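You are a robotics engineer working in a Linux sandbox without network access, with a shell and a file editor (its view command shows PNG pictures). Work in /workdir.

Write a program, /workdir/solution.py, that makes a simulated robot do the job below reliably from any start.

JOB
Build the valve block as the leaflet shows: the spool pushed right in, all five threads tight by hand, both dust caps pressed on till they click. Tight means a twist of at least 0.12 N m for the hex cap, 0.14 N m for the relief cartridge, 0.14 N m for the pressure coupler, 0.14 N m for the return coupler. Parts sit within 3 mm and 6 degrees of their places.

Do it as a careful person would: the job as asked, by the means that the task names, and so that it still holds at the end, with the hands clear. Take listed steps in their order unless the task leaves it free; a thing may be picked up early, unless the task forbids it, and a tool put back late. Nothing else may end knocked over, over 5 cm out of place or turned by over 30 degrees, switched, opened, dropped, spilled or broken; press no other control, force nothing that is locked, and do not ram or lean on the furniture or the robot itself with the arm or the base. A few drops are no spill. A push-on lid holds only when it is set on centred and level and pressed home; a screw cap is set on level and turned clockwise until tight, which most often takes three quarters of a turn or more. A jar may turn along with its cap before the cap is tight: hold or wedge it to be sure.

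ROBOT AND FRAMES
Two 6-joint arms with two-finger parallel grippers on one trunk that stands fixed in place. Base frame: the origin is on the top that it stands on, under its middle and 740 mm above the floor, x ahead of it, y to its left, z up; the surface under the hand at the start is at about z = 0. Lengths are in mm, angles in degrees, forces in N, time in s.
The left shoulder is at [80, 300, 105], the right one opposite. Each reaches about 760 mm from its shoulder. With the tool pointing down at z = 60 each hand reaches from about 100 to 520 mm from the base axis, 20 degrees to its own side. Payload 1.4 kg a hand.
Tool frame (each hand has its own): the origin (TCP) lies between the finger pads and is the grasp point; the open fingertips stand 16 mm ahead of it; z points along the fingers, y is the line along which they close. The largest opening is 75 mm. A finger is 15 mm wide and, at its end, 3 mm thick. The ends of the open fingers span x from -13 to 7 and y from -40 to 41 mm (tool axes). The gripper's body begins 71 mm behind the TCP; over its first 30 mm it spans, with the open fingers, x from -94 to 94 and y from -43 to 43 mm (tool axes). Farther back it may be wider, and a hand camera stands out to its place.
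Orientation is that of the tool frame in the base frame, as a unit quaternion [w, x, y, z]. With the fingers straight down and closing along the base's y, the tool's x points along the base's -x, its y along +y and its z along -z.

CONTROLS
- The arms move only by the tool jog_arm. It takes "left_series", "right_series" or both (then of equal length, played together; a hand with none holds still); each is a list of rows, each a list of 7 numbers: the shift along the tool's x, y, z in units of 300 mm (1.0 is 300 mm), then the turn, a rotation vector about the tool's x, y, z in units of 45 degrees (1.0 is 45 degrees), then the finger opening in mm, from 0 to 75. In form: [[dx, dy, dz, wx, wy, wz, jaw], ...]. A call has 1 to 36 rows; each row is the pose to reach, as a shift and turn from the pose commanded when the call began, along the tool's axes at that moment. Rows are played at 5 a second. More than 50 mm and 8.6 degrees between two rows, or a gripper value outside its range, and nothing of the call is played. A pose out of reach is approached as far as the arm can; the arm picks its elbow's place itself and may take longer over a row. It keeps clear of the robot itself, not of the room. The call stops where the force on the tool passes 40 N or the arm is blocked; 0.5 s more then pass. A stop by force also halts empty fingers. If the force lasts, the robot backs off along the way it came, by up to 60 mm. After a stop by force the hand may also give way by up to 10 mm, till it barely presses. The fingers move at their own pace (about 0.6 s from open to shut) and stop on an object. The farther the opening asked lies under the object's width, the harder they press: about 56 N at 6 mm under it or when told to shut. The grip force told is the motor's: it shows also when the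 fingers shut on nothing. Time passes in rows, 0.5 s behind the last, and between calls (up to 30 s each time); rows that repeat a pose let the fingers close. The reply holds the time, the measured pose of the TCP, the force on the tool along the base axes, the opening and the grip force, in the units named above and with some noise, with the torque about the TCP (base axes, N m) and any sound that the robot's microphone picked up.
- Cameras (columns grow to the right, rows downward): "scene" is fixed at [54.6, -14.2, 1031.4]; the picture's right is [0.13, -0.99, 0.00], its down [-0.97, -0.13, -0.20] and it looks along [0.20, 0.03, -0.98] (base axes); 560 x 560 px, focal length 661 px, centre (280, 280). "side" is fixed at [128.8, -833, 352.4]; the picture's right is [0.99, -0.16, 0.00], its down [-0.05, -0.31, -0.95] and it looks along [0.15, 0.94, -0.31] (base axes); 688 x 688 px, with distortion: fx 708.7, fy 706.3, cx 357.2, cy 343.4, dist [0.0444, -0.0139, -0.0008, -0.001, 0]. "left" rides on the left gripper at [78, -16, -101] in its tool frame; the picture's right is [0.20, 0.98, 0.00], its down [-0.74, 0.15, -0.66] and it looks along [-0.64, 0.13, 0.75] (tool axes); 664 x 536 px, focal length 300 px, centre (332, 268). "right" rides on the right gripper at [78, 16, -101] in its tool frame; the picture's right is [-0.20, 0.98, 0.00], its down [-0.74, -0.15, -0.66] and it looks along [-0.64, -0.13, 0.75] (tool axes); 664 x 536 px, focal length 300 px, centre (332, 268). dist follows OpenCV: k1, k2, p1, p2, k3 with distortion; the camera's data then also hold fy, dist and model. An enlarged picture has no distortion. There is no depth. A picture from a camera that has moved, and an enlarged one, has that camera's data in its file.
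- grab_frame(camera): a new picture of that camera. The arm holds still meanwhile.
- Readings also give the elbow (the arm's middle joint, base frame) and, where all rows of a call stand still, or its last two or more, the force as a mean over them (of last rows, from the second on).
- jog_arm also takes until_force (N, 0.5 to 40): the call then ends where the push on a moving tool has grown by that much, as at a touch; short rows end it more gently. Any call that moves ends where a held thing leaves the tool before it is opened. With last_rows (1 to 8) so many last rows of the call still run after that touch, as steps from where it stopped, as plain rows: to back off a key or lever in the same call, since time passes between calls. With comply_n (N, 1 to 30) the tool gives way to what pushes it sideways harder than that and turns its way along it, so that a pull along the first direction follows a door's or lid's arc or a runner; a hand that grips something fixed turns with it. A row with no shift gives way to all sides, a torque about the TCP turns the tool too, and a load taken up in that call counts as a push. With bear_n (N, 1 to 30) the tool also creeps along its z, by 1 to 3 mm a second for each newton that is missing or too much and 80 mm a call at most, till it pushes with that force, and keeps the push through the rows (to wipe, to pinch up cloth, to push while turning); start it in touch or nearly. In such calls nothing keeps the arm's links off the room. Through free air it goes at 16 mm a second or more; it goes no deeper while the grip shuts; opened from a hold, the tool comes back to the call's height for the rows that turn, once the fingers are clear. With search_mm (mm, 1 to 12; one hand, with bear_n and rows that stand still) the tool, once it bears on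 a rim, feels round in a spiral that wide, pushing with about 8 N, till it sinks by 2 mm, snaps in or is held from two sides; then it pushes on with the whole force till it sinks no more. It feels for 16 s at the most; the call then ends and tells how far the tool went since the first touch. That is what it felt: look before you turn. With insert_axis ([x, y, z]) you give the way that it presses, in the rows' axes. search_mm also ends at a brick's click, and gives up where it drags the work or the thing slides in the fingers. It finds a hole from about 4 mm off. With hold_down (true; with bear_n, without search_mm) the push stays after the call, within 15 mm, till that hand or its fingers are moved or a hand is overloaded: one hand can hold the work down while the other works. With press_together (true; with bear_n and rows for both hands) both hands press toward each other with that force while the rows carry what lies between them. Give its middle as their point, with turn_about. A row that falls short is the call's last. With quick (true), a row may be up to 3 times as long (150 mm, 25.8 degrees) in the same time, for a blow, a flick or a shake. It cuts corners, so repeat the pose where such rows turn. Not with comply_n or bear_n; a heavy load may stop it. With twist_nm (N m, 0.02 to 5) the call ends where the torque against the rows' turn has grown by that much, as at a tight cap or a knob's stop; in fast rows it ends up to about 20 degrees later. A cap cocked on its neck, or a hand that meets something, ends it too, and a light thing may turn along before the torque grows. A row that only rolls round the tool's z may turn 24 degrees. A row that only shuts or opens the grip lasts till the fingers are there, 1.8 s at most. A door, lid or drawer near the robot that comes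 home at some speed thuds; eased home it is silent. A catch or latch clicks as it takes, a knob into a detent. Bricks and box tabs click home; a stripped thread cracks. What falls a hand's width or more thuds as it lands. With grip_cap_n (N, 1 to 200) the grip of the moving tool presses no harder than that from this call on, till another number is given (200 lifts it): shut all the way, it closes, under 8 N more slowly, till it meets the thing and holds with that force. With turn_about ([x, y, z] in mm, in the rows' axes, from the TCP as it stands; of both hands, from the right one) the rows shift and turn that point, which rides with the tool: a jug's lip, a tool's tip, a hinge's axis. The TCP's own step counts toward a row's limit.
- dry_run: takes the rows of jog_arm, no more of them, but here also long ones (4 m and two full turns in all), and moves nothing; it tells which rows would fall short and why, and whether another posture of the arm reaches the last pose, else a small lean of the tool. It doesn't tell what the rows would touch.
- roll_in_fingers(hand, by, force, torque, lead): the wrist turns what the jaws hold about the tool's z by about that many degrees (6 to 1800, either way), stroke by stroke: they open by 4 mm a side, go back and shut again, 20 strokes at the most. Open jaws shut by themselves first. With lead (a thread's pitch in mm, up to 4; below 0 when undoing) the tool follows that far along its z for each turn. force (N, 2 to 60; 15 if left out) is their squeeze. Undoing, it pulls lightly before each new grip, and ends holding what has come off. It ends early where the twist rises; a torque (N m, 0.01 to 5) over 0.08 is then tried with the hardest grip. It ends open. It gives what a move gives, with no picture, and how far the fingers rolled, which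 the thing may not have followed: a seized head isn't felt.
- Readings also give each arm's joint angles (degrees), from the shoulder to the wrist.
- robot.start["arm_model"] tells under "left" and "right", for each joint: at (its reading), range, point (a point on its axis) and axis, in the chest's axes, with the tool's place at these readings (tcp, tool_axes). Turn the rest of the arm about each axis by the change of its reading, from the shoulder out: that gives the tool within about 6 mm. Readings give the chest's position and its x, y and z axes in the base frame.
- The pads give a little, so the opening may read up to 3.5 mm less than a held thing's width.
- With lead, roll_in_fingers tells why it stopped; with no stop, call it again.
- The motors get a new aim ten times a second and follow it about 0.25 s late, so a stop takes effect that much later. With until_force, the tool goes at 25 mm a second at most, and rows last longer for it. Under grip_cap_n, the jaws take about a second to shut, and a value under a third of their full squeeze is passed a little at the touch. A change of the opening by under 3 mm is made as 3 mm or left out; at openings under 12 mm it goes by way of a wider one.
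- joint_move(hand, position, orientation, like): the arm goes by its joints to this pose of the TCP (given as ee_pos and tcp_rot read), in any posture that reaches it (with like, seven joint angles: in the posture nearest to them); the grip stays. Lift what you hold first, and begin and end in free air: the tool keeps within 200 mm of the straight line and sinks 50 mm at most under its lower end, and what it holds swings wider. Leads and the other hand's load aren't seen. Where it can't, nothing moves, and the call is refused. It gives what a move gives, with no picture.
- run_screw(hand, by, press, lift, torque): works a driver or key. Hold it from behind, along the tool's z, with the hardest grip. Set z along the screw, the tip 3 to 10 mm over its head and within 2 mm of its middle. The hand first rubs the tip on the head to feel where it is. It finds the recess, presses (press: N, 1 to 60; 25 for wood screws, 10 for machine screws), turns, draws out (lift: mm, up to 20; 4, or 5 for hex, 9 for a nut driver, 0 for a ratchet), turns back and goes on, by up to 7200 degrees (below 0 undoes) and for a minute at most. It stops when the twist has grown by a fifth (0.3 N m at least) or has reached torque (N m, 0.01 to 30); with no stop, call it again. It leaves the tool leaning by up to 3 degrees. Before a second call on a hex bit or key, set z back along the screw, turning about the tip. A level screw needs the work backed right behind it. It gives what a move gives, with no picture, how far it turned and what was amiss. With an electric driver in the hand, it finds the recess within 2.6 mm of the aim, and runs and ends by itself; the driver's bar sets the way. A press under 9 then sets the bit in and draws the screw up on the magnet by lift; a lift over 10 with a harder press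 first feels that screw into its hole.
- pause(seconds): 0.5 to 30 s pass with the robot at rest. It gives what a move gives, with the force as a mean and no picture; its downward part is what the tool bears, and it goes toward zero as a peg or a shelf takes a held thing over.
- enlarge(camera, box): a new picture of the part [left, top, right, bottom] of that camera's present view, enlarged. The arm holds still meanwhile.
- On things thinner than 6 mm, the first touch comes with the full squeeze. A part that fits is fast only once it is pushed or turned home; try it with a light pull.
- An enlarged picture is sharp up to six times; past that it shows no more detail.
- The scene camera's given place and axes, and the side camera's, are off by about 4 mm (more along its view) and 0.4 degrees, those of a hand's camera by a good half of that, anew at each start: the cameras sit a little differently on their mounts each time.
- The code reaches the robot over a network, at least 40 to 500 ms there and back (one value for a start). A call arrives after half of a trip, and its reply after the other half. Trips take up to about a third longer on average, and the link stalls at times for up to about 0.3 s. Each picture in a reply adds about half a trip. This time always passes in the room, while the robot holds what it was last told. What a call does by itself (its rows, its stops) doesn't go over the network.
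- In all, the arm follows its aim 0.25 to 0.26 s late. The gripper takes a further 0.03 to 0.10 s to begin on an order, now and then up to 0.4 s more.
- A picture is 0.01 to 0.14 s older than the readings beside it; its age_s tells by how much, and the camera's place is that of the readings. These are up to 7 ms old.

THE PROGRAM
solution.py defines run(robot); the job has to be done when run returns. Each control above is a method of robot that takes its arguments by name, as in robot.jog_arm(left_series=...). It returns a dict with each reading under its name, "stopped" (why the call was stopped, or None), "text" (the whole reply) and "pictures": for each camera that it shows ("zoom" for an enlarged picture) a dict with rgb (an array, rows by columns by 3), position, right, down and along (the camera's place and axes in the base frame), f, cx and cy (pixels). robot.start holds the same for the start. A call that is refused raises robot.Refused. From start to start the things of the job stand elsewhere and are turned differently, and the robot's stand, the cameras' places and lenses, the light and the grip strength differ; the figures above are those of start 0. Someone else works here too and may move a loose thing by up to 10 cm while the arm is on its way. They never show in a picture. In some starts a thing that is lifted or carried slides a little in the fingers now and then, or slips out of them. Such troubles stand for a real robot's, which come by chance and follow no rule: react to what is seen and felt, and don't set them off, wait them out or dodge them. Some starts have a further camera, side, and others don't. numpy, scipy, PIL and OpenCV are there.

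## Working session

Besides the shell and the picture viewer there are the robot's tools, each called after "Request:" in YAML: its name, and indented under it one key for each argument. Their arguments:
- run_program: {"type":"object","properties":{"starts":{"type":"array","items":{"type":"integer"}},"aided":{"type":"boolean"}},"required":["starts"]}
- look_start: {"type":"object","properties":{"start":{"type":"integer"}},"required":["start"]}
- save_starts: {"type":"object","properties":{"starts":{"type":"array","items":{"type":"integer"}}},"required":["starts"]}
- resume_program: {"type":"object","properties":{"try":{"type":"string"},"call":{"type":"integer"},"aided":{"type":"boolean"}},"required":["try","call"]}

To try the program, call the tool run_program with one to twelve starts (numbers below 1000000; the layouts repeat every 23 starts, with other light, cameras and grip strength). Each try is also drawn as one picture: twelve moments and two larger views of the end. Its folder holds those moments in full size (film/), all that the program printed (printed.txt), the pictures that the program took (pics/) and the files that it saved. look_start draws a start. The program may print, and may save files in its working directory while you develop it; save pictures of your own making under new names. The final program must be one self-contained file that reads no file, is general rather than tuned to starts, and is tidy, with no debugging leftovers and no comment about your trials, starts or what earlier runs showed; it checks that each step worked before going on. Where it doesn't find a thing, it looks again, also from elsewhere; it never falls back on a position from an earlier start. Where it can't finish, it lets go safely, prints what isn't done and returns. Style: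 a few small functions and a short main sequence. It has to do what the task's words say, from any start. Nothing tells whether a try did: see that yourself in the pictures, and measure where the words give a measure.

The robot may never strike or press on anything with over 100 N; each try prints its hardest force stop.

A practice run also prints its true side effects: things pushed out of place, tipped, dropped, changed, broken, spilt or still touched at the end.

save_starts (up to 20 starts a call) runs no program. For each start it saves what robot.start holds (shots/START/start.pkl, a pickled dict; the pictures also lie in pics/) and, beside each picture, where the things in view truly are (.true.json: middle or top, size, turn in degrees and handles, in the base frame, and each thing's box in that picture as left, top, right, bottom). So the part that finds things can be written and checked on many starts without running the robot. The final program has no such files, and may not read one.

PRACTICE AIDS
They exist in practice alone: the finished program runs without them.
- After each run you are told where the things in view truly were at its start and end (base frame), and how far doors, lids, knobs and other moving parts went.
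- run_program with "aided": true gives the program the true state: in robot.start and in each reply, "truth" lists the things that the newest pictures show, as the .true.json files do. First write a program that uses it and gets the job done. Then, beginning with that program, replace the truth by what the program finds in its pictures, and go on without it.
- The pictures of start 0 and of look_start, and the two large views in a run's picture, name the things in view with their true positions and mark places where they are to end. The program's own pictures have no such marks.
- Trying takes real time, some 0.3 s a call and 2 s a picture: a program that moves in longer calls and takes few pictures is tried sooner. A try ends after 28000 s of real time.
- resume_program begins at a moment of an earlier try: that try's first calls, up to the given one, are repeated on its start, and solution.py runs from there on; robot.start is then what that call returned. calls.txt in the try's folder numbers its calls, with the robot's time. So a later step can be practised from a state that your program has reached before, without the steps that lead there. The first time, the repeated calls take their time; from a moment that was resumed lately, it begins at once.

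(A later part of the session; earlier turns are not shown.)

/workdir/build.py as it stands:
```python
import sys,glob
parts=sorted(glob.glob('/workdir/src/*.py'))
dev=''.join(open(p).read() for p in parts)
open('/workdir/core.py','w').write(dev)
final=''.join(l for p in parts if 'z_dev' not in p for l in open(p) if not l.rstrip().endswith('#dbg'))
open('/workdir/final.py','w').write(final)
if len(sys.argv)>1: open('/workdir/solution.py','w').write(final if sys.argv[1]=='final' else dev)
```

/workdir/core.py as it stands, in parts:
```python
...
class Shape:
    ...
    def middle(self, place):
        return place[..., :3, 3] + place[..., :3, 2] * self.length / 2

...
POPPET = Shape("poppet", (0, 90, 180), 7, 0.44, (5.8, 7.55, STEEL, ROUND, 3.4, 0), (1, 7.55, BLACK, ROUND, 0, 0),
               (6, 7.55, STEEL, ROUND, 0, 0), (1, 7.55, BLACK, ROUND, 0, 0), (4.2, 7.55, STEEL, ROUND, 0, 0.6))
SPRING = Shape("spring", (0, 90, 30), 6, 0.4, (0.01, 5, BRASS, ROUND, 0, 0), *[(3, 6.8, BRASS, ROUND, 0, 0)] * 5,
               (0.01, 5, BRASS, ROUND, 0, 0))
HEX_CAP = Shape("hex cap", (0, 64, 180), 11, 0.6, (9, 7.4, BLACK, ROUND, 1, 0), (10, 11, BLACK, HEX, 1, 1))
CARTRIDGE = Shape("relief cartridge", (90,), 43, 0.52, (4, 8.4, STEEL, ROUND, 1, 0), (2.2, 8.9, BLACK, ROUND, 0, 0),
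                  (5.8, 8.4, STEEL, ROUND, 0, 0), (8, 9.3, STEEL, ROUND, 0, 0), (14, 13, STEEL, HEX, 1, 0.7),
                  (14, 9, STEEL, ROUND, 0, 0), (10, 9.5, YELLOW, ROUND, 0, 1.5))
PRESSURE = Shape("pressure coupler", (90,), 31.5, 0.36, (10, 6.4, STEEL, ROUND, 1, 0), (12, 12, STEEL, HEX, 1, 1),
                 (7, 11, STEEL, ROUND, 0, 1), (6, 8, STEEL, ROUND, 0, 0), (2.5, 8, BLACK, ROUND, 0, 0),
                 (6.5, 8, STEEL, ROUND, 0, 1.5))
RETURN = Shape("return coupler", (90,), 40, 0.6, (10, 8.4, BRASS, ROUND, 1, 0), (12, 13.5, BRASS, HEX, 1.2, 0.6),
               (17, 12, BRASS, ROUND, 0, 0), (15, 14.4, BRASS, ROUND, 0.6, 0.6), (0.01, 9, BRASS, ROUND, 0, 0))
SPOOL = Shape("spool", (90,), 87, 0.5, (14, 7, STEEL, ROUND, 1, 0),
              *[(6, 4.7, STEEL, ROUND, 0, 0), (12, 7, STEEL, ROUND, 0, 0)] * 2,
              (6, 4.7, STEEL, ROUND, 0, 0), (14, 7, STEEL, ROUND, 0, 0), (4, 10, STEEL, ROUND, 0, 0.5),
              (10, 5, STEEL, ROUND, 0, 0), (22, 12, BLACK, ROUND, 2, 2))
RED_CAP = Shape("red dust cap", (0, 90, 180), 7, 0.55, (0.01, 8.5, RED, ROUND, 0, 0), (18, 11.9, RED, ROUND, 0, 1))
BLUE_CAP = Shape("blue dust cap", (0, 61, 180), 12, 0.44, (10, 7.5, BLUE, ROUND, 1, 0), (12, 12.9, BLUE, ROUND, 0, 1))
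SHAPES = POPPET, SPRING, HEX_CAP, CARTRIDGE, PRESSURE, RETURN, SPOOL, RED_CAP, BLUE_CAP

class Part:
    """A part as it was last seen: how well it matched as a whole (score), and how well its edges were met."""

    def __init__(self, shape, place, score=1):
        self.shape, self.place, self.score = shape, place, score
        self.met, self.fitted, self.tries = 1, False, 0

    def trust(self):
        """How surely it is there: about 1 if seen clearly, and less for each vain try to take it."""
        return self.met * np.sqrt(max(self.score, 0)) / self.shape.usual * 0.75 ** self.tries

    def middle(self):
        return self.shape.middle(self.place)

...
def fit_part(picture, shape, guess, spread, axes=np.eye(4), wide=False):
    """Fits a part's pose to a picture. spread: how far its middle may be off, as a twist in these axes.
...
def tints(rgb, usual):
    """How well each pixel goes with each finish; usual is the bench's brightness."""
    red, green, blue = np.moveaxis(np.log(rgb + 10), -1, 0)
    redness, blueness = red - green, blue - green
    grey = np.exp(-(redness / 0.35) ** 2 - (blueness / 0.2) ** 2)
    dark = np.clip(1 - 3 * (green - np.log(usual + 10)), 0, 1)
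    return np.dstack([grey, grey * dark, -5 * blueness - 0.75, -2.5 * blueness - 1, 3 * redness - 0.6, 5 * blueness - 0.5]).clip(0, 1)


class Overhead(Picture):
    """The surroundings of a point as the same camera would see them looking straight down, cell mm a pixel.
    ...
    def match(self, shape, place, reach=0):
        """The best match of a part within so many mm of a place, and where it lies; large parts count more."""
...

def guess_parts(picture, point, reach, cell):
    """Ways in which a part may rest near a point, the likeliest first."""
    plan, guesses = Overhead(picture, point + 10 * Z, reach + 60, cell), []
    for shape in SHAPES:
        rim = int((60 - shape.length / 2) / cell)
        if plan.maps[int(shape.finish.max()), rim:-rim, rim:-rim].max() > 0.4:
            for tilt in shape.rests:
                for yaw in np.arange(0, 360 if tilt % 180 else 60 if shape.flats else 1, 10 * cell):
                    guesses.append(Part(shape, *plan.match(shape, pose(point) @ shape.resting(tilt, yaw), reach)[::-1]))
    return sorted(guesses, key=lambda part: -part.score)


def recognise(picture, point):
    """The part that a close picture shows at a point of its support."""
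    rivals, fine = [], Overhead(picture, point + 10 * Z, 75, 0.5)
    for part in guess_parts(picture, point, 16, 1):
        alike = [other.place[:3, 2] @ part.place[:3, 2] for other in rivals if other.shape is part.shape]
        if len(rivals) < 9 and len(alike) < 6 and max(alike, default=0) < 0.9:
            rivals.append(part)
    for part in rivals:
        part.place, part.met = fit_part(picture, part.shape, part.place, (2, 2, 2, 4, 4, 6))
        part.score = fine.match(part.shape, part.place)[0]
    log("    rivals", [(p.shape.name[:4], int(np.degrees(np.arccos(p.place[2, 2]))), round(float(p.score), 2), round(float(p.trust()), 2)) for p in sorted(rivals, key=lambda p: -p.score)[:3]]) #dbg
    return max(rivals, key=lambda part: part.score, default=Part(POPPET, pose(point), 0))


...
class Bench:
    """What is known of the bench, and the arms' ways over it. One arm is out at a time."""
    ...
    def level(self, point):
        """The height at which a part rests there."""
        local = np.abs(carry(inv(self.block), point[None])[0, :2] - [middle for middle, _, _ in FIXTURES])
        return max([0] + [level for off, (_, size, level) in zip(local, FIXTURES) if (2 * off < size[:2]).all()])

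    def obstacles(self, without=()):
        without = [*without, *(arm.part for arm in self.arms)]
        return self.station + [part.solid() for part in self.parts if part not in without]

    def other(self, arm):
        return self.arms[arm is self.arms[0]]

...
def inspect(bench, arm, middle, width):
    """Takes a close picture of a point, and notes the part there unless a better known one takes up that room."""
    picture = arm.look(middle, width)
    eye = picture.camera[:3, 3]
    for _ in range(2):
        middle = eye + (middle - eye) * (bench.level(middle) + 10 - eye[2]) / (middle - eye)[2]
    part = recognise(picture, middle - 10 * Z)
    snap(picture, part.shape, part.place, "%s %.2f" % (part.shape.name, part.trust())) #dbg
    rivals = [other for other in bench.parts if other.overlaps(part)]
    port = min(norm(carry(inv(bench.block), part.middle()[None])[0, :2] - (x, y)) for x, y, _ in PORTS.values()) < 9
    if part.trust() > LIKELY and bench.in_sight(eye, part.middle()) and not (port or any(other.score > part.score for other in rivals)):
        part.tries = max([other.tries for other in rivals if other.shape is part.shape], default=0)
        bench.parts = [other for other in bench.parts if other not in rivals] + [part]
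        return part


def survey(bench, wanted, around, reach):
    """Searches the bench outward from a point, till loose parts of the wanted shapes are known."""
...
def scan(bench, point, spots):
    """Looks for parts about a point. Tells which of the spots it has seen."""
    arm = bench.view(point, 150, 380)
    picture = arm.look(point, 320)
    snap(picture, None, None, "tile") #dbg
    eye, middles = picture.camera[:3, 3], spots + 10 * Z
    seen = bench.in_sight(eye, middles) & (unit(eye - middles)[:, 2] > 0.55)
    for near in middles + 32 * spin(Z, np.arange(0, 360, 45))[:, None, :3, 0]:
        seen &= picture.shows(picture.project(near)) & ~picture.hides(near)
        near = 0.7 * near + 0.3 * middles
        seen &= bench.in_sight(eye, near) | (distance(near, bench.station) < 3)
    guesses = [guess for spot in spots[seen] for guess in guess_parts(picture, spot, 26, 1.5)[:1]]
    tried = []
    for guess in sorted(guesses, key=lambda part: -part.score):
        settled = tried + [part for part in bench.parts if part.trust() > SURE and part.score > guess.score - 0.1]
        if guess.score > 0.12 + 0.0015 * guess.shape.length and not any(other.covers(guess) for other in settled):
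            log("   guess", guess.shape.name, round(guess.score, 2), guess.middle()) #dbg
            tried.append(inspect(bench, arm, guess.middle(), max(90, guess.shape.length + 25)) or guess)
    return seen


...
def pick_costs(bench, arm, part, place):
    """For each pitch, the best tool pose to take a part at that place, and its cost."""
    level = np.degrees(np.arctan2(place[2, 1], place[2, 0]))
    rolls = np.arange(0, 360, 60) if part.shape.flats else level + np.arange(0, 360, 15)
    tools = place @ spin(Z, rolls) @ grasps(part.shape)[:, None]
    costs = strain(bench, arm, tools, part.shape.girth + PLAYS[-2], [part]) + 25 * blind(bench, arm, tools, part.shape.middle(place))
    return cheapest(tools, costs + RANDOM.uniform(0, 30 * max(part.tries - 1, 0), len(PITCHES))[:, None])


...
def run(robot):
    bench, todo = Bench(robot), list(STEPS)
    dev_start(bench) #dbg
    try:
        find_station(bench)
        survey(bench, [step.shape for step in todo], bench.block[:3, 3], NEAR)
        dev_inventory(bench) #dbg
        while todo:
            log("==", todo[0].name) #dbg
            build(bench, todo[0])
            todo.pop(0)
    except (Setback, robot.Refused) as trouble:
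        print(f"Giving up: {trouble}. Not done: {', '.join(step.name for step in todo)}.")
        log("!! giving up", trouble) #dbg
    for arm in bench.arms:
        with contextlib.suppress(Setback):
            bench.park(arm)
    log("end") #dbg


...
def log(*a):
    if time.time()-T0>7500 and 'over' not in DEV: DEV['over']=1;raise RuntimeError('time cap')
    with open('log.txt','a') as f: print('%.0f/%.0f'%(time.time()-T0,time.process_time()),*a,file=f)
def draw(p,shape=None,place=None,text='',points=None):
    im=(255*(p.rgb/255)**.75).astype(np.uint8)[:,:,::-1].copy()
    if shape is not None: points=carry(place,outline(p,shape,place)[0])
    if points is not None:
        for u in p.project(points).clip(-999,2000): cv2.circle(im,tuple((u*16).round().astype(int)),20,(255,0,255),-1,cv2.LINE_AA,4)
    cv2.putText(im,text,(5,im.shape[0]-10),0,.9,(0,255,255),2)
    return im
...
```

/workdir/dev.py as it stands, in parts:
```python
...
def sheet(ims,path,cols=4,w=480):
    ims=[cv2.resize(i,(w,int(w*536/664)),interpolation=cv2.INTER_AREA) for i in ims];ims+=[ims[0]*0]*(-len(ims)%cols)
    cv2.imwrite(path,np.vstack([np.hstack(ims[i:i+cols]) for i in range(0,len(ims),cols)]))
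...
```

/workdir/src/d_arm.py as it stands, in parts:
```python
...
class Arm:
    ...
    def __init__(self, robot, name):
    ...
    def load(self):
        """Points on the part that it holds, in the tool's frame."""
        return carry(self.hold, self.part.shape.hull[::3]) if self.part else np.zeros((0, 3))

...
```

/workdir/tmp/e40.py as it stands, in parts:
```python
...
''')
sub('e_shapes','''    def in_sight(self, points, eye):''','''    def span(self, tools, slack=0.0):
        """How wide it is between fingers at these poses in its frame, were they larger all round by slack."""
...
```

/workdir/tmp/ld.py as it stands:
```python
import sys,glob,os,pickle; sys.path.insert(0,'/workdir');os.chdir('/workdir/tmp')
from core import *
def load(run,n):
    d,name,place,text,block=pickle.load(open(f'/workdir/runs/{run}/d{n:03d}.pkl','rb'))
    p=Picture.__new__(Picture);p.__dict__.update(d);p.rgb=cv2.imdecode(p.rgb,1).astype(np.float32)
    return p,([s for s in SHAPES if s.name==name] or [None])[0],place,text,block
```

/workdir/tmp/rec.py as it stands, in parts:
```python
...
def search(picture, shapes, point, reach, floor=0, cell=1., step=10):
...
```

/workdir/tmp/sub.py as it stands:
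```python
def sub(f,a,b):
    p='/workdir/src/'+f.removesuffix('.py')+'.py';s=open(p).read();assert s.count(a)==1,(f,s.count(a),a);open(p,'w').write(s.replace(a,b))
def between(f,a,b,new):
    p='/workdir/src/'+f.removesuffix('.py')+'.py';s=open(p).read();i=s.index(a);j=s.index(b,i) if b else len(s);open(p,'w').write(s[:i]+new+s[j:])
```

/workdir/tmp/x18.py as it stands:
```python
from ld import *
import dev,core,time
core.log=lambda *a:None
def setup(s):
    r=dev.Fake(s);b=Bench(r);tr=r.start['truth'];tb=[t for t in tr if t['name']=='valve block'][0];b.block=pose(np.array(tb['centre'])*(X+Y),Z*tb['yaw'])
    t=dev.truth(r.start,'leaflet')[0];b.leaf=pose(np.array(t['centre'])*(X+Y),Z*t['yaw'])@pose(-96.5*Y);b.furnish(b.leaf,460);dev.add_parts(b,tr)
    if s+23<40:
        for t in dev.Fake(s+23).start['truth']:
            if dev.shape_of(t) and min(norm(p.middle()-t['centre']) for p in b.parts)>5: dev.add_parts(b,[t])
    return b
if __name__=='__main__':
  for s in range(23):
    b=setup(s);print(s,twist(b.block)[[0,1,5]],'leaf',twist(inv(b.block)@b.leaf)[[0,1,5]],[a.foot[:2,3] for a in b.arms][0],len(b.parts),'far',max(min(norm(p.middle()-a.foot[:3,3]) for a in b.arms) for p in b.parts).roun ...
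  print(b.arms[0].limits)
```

View /workdir/tmp/o.png

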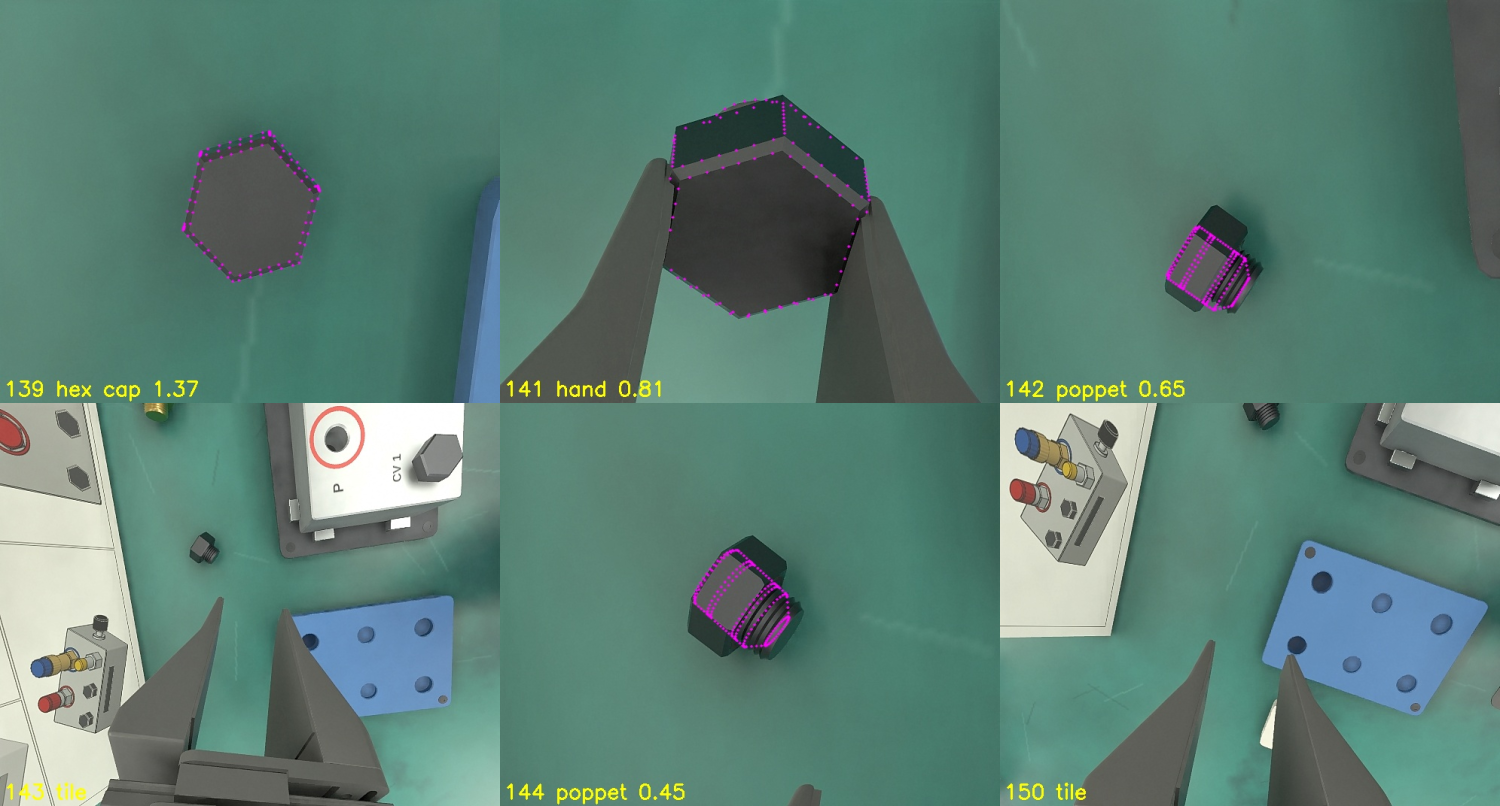

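```bash
cd /workdir/tmp; ./L 019_start137 130 | sed -n '/== spool/,$p' | grep -av '!! lag\|!! short' | grep -a -n 'spoo\|stop\|setback\|survey\|move\|grip' | head -70;  ./L 019_start137 130 | grep -a 'true block'; cat x15.out
```

```text
1:2462/176 == spool at the side bore
2:2469/177 rivals [('spoo', 89, 0.7, 0.92), ('popp', 91, 0.18, 0.38), ('spoo', 91, 0.18, 0.23)]
3:2469/177 #172 spool 0.92
5:2469/177 move right 22 True pitch 45.0
10:2482/177 grip 23.1 23.99985171057036
14:2491/178 stop: stopped in row 6 (right hand): the held thing left the tool; the commanded pose is now the measured one
15:2492/178 !! setback the right arm was stopped: stopped in row 6 (right hand): the held thing left the tool; the commanded pose is 
24:2524/184 rivals [('spoo', 88, 0.17, 0.22), ('popp', 90, 0.16, 0.39), ('popp', 88, 0.15, 0.35)]
25:2524/184 #179 spool 0.22
27:2535/187 guess spool 0.37 [282.6 -74.3 12.]
28:2539/188 rivals [('spoo', 88, 0.3, 0.33), ('popp', 90, 0.17, 0.43), ('spoo', 90, 0.14, 0.16)]
29:2539/188 #181 spool 0.33
43:2555/192 rivals [('blue', 0, 0.13, 0.16), ('blue', 61, 0.1, 0.13), ('spoo', 90, 0.09, 0.07)]
51:2561/194 survey [287.1 -56.3 0.] 21 231 4
65:2580/200 survey [242.1 -56.4 0.] 21 210 4
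73:2599/204 survey [332. 33.7 8.] 16 189 4
78:2619/208 survey [332.2 -146.3 18.] 24 173 4
80:2626/210 survey [377.1 -56.2 0.] 4 149 4
88:2638/213 survey [197.2 -191.4 0.] 4 145 4
99:2657/218 survey [242. 123.6 60.] 15 141 4
101:2667/219 survey [152.1 -56.4 0.] 12 126 4
103:2672/220 survey [152.1 -11.4 -0.] 2 114 4
105:2677/220 survey [197.3 -236.4 0.] 12 112 4
107:2685/222 survey [287.3 -281.3 0.] 20 100 4
115:2701/225 survey [331.9 168.7 -0.] 13 80 4
117:2709/226 survey [377.3 -236.2 0.] 4 67 4
119:2714/226 survey [152.3 -236.4 0.] 3 63 4
121:2725/227 survey [152.3 -281.4 0.] 5 60 4
129:2739/229 survey [331.8 258.7 9.] 11 55 4
131:2745/229 survey [151.9 213.6 -0.] 2 44 4
133:2753/230 survey [467.3 -281.1 0.] 3 42 4
138:2765/231 survey [106.9 213.5 -0.] 3 39 4
143:2777/233 survey [107.4 -326.5 0.] 3 36 4
146:2787/233 survey [62.3 -236.5 0.] 1 33 4
151:2793/235 survey [17.1 -56.6 -0.] 6 32 4
153:2797/235 survey [106.8 258.5 -0.] 5 26 4
155:2809/235 survey [197.5 -461.4 0.] 8 21 4
157:2820/236 survey [17. 78.4 -0.] 3 13 4
159:2830/236 survey [377.5 -461.2 0.] 2 10 4
161:2834/236 survey [152.5 -461.4 0.] 1 8 4
163:2844/237 survey [331.7 393.7 -0.] 3 7 4
165:2847/237 survey [466.8 303.9 -0.] 1 4 4
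167:2861/237 survey [106.8 348.5 -0.] 1 3 4
172:2880/245 survey [-27.7 -236.6 0.] 1 2 4
174:2899/247 survey [16.8 258.4 -0.] 1 1 4
176:2916/255 guess spool 0.39 [281. -74.2 12.]
177:2924/256 rivals [('spoo', 89, 0.24, 0.26), ('popp', 89, 0.19, 0.4), ('popp', 90, 0.18, 0.4)]
178:2924/256 #240 spool 0.26
192:2942/262 rivals [('popp', 93, 0.17, 0.38), ('popp', 89, 0.12, 0.21), ('spoo', 91, 0.11, 0.11)]
203:2952/266 survey [285.4 80.3 60.] 32 229 4
220:2979/274 survey [240.4 80.3 60.] 19 197 4
222:2984/275 survey [285.4 -9.7 8.] 5 178 4
233:3002/280 survey [330.4 80.4 8.] 17 173 4
238:3009/282 survey [330.4 35.4 8.] 3 156 4
243:3016/283 survey [330.3 125.4 8.] 4 153 4
248:3024/286 survey [240.4 -9.7 8.] 10 149 4
262:3047/292 survey [285.2 305.3 9.] 19 139 4
267:3055/294 survey [240.2 305.3 9.] 3 120 4
269:3062/295 survey [105.4 80.2 -0.] 4 117 4
271:3069/295 survey [150.2 260.2 -0.] 4 113 4
279:3093/301 survey [330.6 -189.6 18.] 20 109 4
281:3103/301 survey [465.3 125.5 0.] 3 89 4
283:3108/303 survey [465.4 -9.5 0.] 6 86 4
285:3118/303 survey [105.2 260.2 -0.] 6 80 4
287:3126/304 survey [150.6 -189.8 0.] 7 74 4
295:3137/307 survey [60.4 35.1 -0.] 6 67 4
297:3146/308 survey [420.6 -189.6 0.] 6 61 4
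299:3156/309 survey [465.2 260.5 -0.] 8 55 4
301:3161/310 survey [375.1 395.4 -0.] 14 47 4
306:3169/312 survey [105.1 350.2 -0.] 3 33 4
2/0 true block [275. 80. 0. 0. 0. -90.]
13 20 20 18 21 0/180 4/180 102>21/180 26 29/180 24/160 20 7 26
```

```bash
cd /workdir/tmp; ./S 019_start137 3 500 172 174 180 181 239 240; cat x15.out; ps aux | grep x15 | head -3
```

```text
13 20 20 18 21 0/180 4/180 102>21/180 26 29/180 24/160 20 7 26
agent    10036  0.0  0.0   4320  2656 ?        S    03:55   0:00 grep x15
```

View /workdir/tmp/o.png

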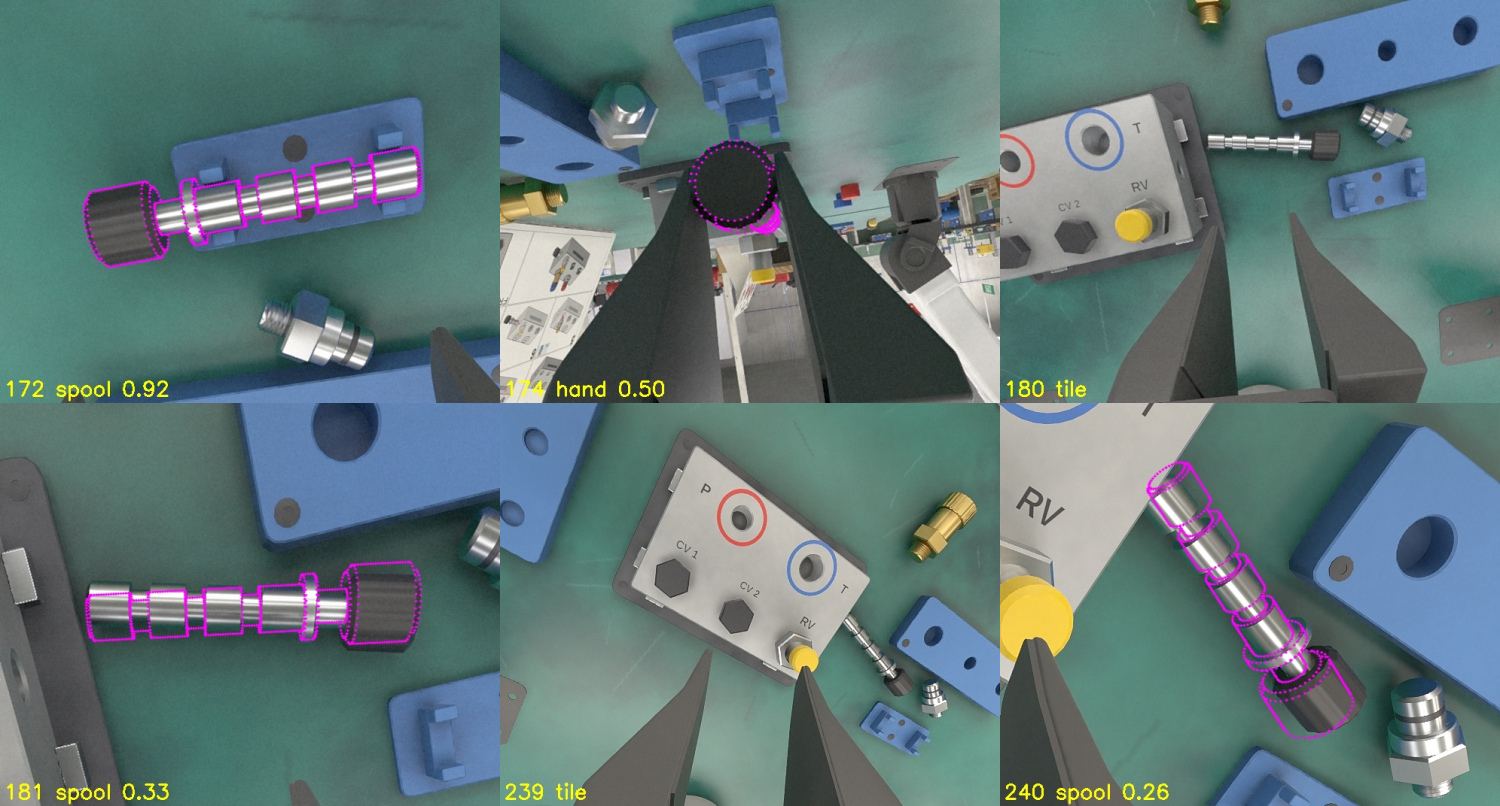

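```bash
cd /workdir/tmp; cat > e2.py <<'E'
from sub import *
sub('g_parts','''    dark = np.clip(1 - 3 * (green - np.log(usual + 10)), 0, 1)
    return np.dstack([grey, grey * dark, -5''','''    shade = np.log(usual + 10) - green
    black = np.maximum(grey * np.minimum(1 + 3 * shade, 1), 2.5 * shade - 1.2 - 5 * np.maximum(blueness, 0))
    return np.dstack([grey, black, -5''')
sub('g_parts','''def guess_parts(picture, point, reach, cell):
    """Ways in which a part may rest near a point, the likeliest first."""''','''def guess_parts(picture, point, shapes, reach, cell):
    """Ways in which a part of one of these shapes may rest near a point, the likeliest first."""''')
sub('g_parts','    for shape in SHAPES:\n        rim','    for shape in shapes:\n        rim')
sub('g_parts','else 1, 10 * cell):','else 1, min(10, 500 / shape.length) * cell):')
between('g_parts','def recognise','''    log("    rivals"''','''def recognise(picture, point, shapes):
    """The part that a close picture shows at a point of its support."""
    rivals, fine = [], Overhead(picture, point + 10 * Z, 75, 0.5)

    def refined(guess, wide):
        place, met = fit_part(picture, guess.shape, guess.place, (2, 2, 2, 4, 4, 6), wide=wide)
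        return Part(guess.shape, place, fine.match(guess.shape, place)[0], met)

    for part in guess_parts(picture, point, shapes, 16, 1):
        alike = [other.place[:3, 2] @ part.place[:3, 2] for other in rivals if other.shape is part.shape]
        if len(rivals) < 9 and len(alike) < 6 and max(alike, default=0) < 0.9:
            rivals.append(part)
    rivals = sorted((refined(part, False) for part in rivals), key=lambda part: -part.score)
    rivals += [refined(part, True) for part in rivals[:2] if part.score > 0.18 and rivals[0].trust() < 1]
''')
sub('e_shapes','''    def __init__(self, shape, place, score=1):
        self.shape, self.place, self.score = shape, place, score
        self.met, self.fitted, self.tries = 1, False, 0''','''    def __init__(self, shape, place, score=1, met=1):
        self.shape, self.place, self.score, self.met = shape, place, score, met
        self.fitted, self.tries = False, 0''')
sub('h_bench','recognise(picture, middle - 10 * Z)','recognise(picture, middle - 10 * Z, bench.loose())')
sub('h_bench','guess_parts(picture, spot, 26, 1.5)','guess_parts(picture, spot, bench.loose(), 26, 1.5)')
sub('h_bench','''    def obstacles(self''','''    def loose(self):
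        """The shapes of which a part is still to be fitted."""
        return list(collections.Counter(KIT) - collections.Counter(part.shape for part in self.parts if part.fitted))

    def obstacles(self''')
sub('e_shapes','SHAPES = POPPET, SPRING, HEX_CAP, CARTRIDGE, PRESSURE, RETURN, SPOOL, RED_CAP, BLUE_CAP','KIT = 2 * [POPPET, SPRING, HEX_CAP] + [CARTRIDGE, SPOOL, PRESSURE, RETURN, RED_CAP, BLUE_CAP]\nSHAPES = KIT[3:] #dbg')
sub('j_job','survey(bench, [step.shape for step in todo], ','survey(bench, KIT, ')
E
python3 e2.py; cd ..; python3 build.py; cd tmp; cat > x31.py <<'E'
from x18 import *
import re
core.log=lambda *a:None
def rec(run,n,shapes=SHAPES):
    p,sh,place,text,block=load(run,n);b=Bench.__new__(Bench);b.block=block
    m=sh.middle(place);pt=m*(X+Y)+b.level(m)*Z
    t0=time.time();r=recognise(p,pt,shapes);return p,r,text,time.time()-t0
if __name__=='__main__':
    ims=[]
    for run,n in [('019_start131',142),('019_start131',144),('019_start137',181),('019_start137',240),('019_start131',153),('019_start131',154)]:
        for shapes in (SHAPES,[HEX_CAP]):
            p,r,text,t=rec(run,n,shapes);print(run,n,text,'->',r.shape.name,round(r.score,2),round(r.met,2),round(r.trust(),2),round(t,1))
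            ims.append(core.draw(p,r.shape,r.place,'%s %.2f'%(r.shape.name,r.trust())))
    dev.sheet(ims[:5]+ims[6:7],'o.png',3,500)
E
python3 x31.py; cat x15.out
```

```text
019_start131 142 poppet 0.65 -> poppet 0.3 0.53 0.65 1.8
019_start131 142 poppet 0.65 -> hex cap 0.25 0.32 0.27 1.4
019_start131 144 poppet 0.45 -> hex cap 0.41 0.44 0.46 1.8
019_start131 144 poppet 0.45 -> hex cap 0.42 0.44 0.47 1.0
019_start137 181 spool 0.33 -> spool 0.5 0.49 0.7 1.4
019_start137 181 spool 0.33 -> hex cap 0.09 0.29 0.15 0.5
019_start137 240 spool 0.26 -> spool 0.6 0.57 0.88 2.1
019_start137 240 spool 0.26 -> hex cap 0.13 0.29 0.17 0.5
019_start131 153 hex cap 0.22 -> hex cap 0.26 0.31 0.26 2.1
019_start131 153 hex cap 0.22 -> hex cap 0.24 0.3 0.24 1.1
019_start131 154 hex cap 0.24 -> hex cap 0.21 0.42 0.32 1.2
019_start131 154 hex cap 0.24 -> hex cap 0.21 0.42 0.32 0.8
13 20 20 18 21 0/180 4/180 102>21/180 26 29/180 24/160 20 7 26
12 18 21 18 20 5/180 5/180 56>21/180 26 47>22/180 21/160 7 6 14
```

View /workdir/tmp/o.png

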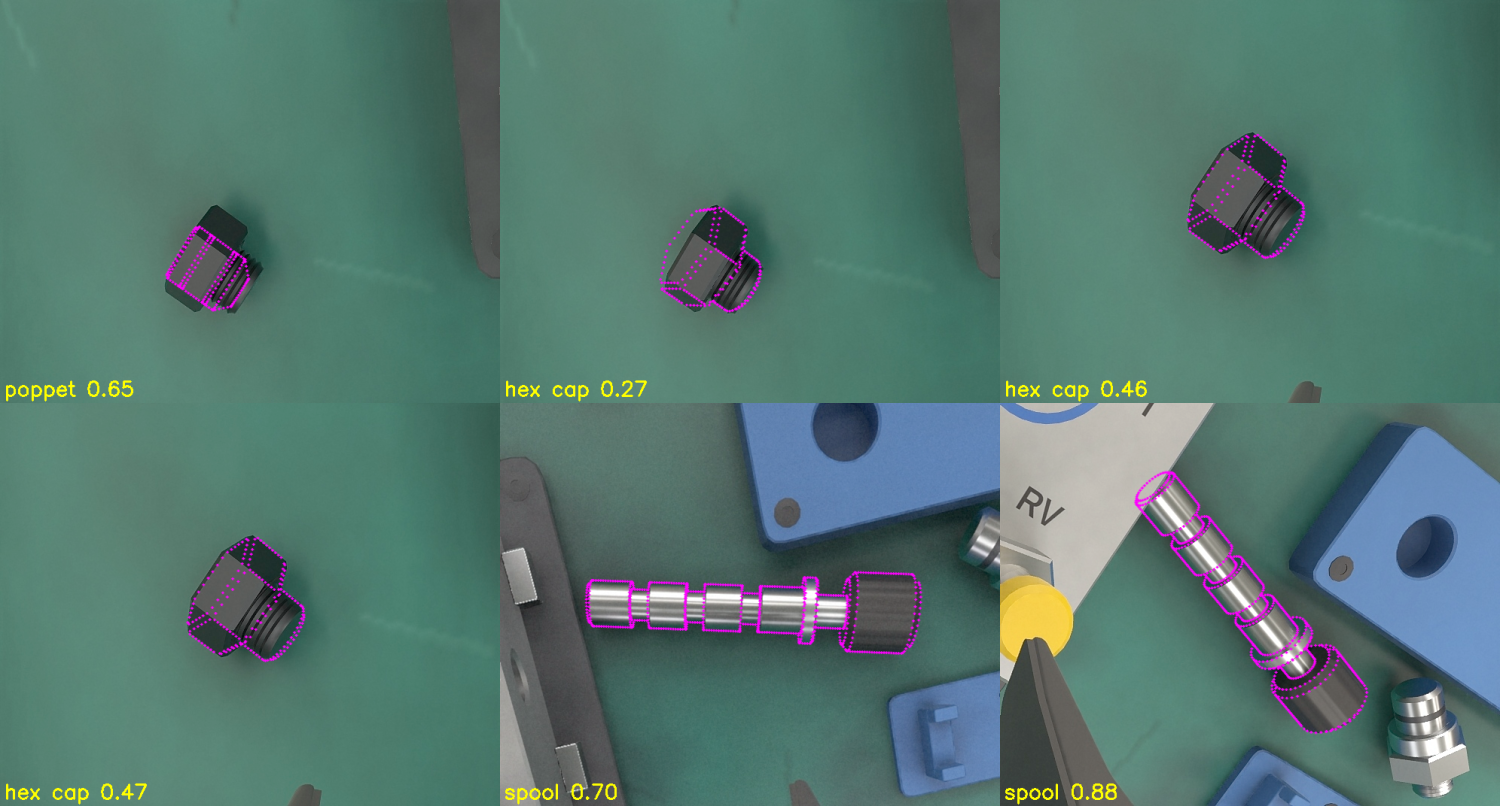

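```bash
cd /workdir/tmp; cat > e3.py <<'E'
from sub import *
sub('e_shapes','(0, 64, 180), 11','(0, 64, 90, 180), 11')
sub('e_shapes','(0, 61, 180), 12','(0, 61, 90, 180), 12')
sub('i_plan','if part.shape.flats else level','if part.shape.flats and abs(place[2, 2]) > 0.9 else level')
E
python3 e3.py; cd ..; python3 build.py; cd tmp; python3 x31.py | head -4; cat > x32.py <<'E'
from x31 import *
import random
names={s.name for s in SHAPES};L=[]
for f in sorted(glob.glob('/workdir/runs/019_*/log.txt')):
    run=f.split('/')[-2]
    for l in open(f,errors='ignore'):
        m=re.search(r'#(\d+) (.*) (\d\.\d\d)$',l)
        if m and m[2] in names: L.append((run,int(m[1]),m[2],float(m[3])))
random.seed(1);random.shuffle(L)
A=[l for l in L if l[3]>.68][:110];Bb=[l for l in L if .33<l[3]<=.68][:110];C=[l for l in L if l[3]<=.33][:60]
print(len(L),len(A),len(Bb),len(C));out=[]
for run,n,name,tr in A+Bb+C:
    p,r,text,t=rec(run,n);out.append((run,n,name,tr,r.shape.name,r.trust(),r.score,r.place,t))
pickle.dump(out,open('x32.pkl','wb'))
E
(OMP_NUM_THREADS=1 python3 x32.py > x32.out 2>&1 &); sleep 420; cat x15.out x32.out
```

```text
019_start131 142 poppet 0.65 -> hex cap 0.43 0.56 0.62 2.1
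019_start131 142 poppet 0.65 -> hex cap 0.43 0.56 0.62 1.2
019_start131 144 poppet 0.45 -> hex cap 0.47 0.52 0.6 1.9
019_start131 144 poppet 0.45 -> hex cap 0.47 0.52 0.6 1.5
13 20 20 18 21 0/180 4/180 102>21/180 26 29/180 24/160 20 7 26
12 18 21 18 20 5/180 5/180 56>21/180 26 47>22/180 21/160 7 6 14
21 18 22 18 46 3/180 4/180 66>20/180 50 98>43>22/180 41/180 20 ? 37
19 29 18 39 19 0/180 1/180 43>21/180 29 85>25/180 75>34/180 55 6 20
7 25 25 23 24 26/180 7/180 70>23/180 43 56>20/180 60/180 6 6 16
11 22 18 20 18 5/180 3/180 31/180 43 32/180 26/180 6 18 7
16 21 18 18 18 3/180 0/180 63/180 19 63>21/180 23/180 6 6 11
22 18 24 18 18 0/180 1/180 20/180 21 103>41>20/180 57>20/180 23 13 36
20 18 89>52 55 18 2/180 1/180 46>20/180 21 52>20/180 23/180 23 47>6 33
10 93>54 20 44 27 22/180 4/180 39/180 26 22/180 38/160 9 8 14
3 18 23 18 91>57 1/180 3/180 58>23/180 26 43/180 27/160 7 23 19
2 19 18 18 48>18 0/180 14/180 41/180 21 23/180 56/180 9 15 14
14 19 18 20 20 0/180 2/180 101>20/180 21 41>21/180 52/180 9 6 33
5 22 25 22 18 5/180 6/180 20/180 43 61>21/180 27/180 9 18 11
17 28 ? 20 21 3/180 4/180 42>20/180 26 22/180 41>20/160 9 6 16
18 112>24 26 42 19 14/180 8/180 42>21/180 48 65>26/180 105>47/180 6 31 70
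0 19 24 20 91>56 22/180 4/180 26/180 26 47/180 23/160 9 6 15
1 18 22 19 20 1/180 4/180 31/180 26 23/180 36/160 9 6 6
4 18 20 18 24 26/180 107>63/180 44/180 29 46>22/180 35/180 7 6 28
6 45 47 32 24 21/180 21/180 36/180 51 57>30/180 44/180 6 6 10
8 22 21 21 19 5/180 7/180 27/180 43 45/180 104>39/180 7 19 31
9 22 21 20 23 6/180 6/180 46/180 43 23/180 21/180 8 18 6
1781 110 110 60
```

```bash
cd /workdir/tmp; while pgrep -f x32.py >/dev/null; do sleep 5; done; cat > x33.py <<'E'
from x31 import *
out=pickle.load(open('x32.pkl','rb'));print(np.mean([o[-1] for o in out]))
d=np.array([(o[3],o[5]) for o in out])
for lo,hi in((0,.33),(.33,.4),(.4,.68),(.68,9)):
    m=(d[:,0]>lo)&(d[:,0]<=hi);print(lo,hi,m.sum(),np.histogram(d[m,1],[0,.33,.4,.55,.68,9])[0])
ch=[o for o in out if (o[3]>.68 and (o[2]!=o[4] or o[5]<.68)) or (o[3]<=.68 and o[5]>.5)];print(len(ch));ims=[]
for run,n,name,tr,new,t2,sc,place,t in sorted(ch,key=lambda o:-o[5])[:30]:
    p=load(run,n)[0];sh=[s for s in SHAPES if s.name==new][0];ims.append(core.draw(p,sh,place,'%s %.2f>%s %.2f'%(name[:4],tr,new[:4],t2)))
dev.sheet(ims,'o.png',6,300)
E
python3 x33.py
```

```text
1.1377248798097883
0 0.33 60 [47  6  7  0  0]
0.33 0.4 41 [ 9 18  7  1  6]
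0.4 0.68 69 [ 3  8 12 12 34]
0.68 9 110 [  0   0   0   0 110]
58
```

View /workdir/tmp/o.png

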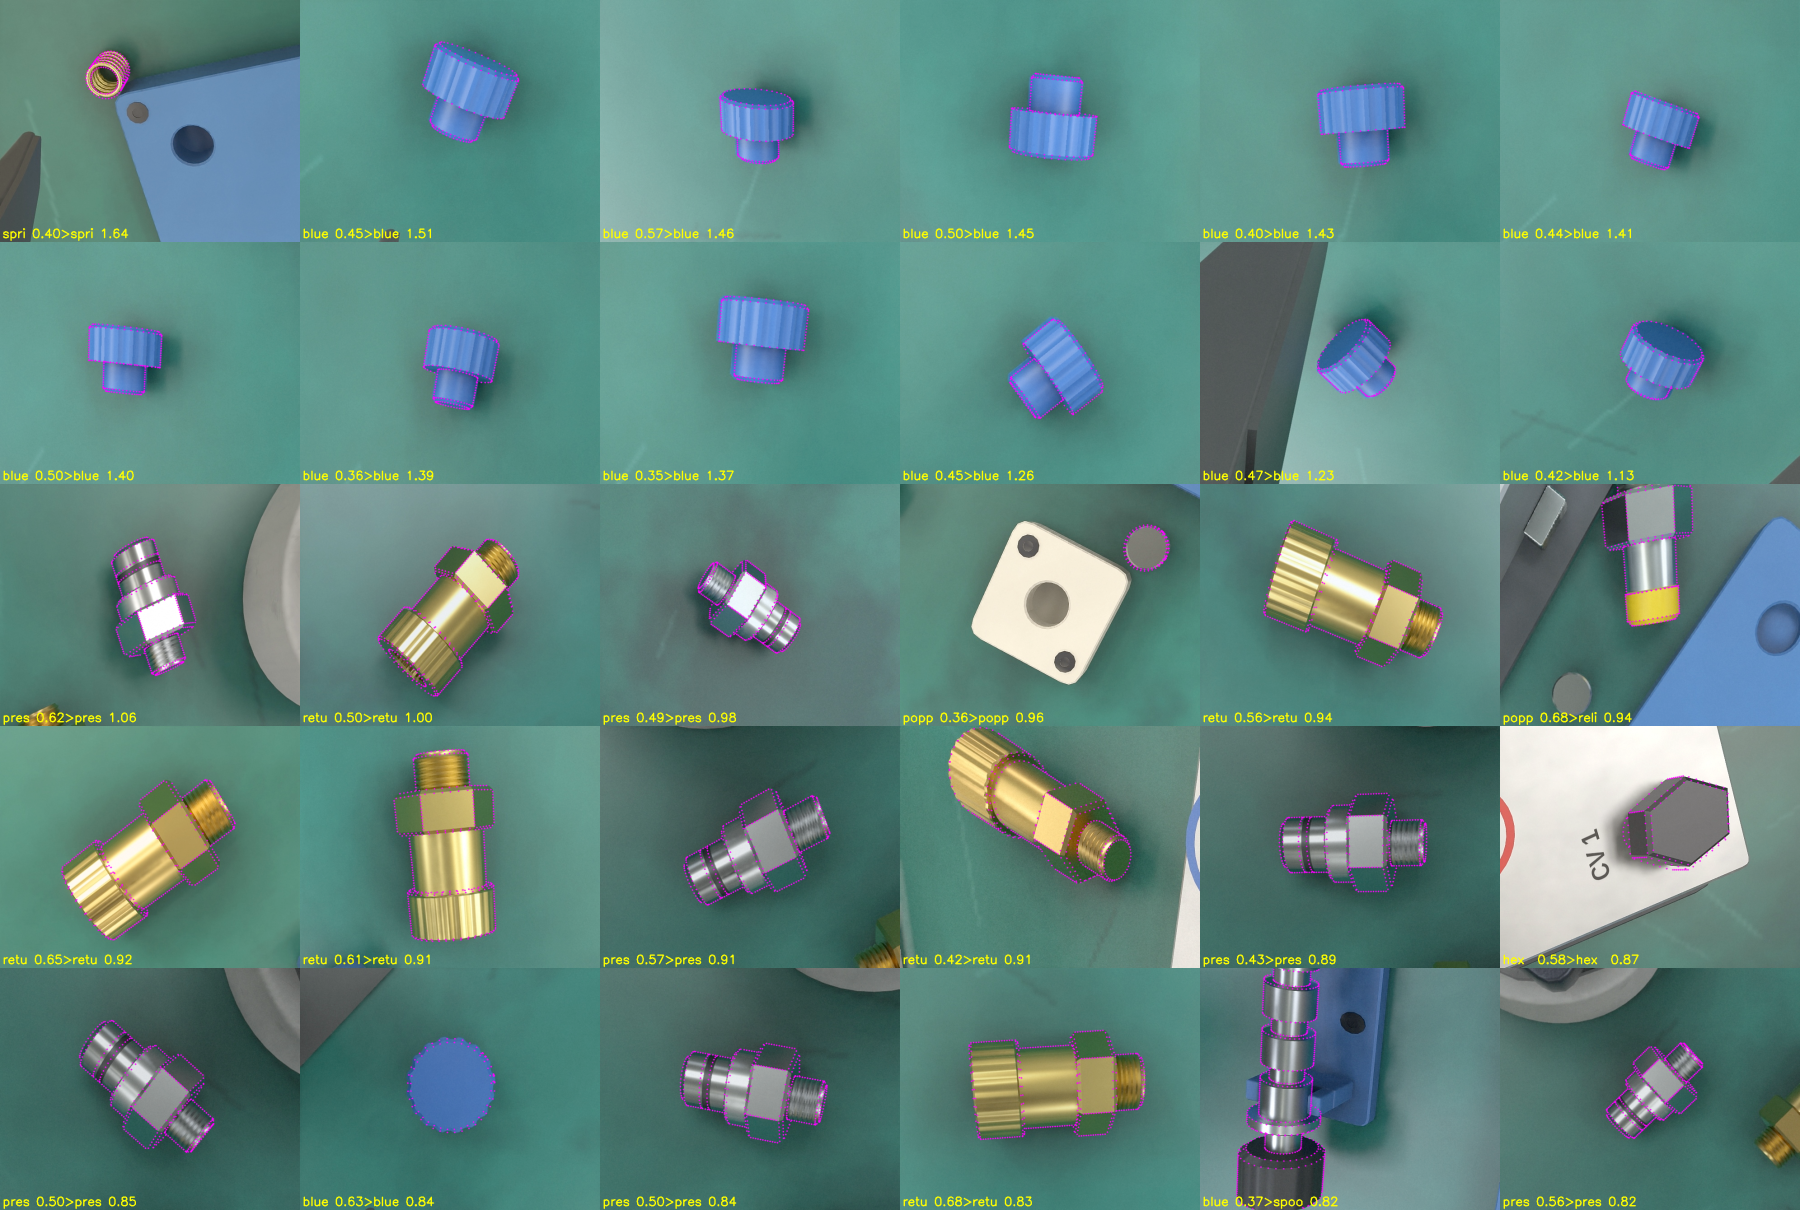

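```bash
cd /workdir/tmp; sed -i 's/^ch=.*;print/ch=[o for o in out if .4<o[5]<.8];print/; s/\[:30\]/[:48]/; s/6,300/8,230/' x33.py; python3 x33.py
```

```text
1.1377248798097883
0 0.33 60 [47  6  7  0  0]
0.33 0.4 41 [ 9 18  7  1  6]
0.4 0.68 69 [ 3  8 12 12 34]
0.68 9 110 [  0   0   0   0 110]
46
```

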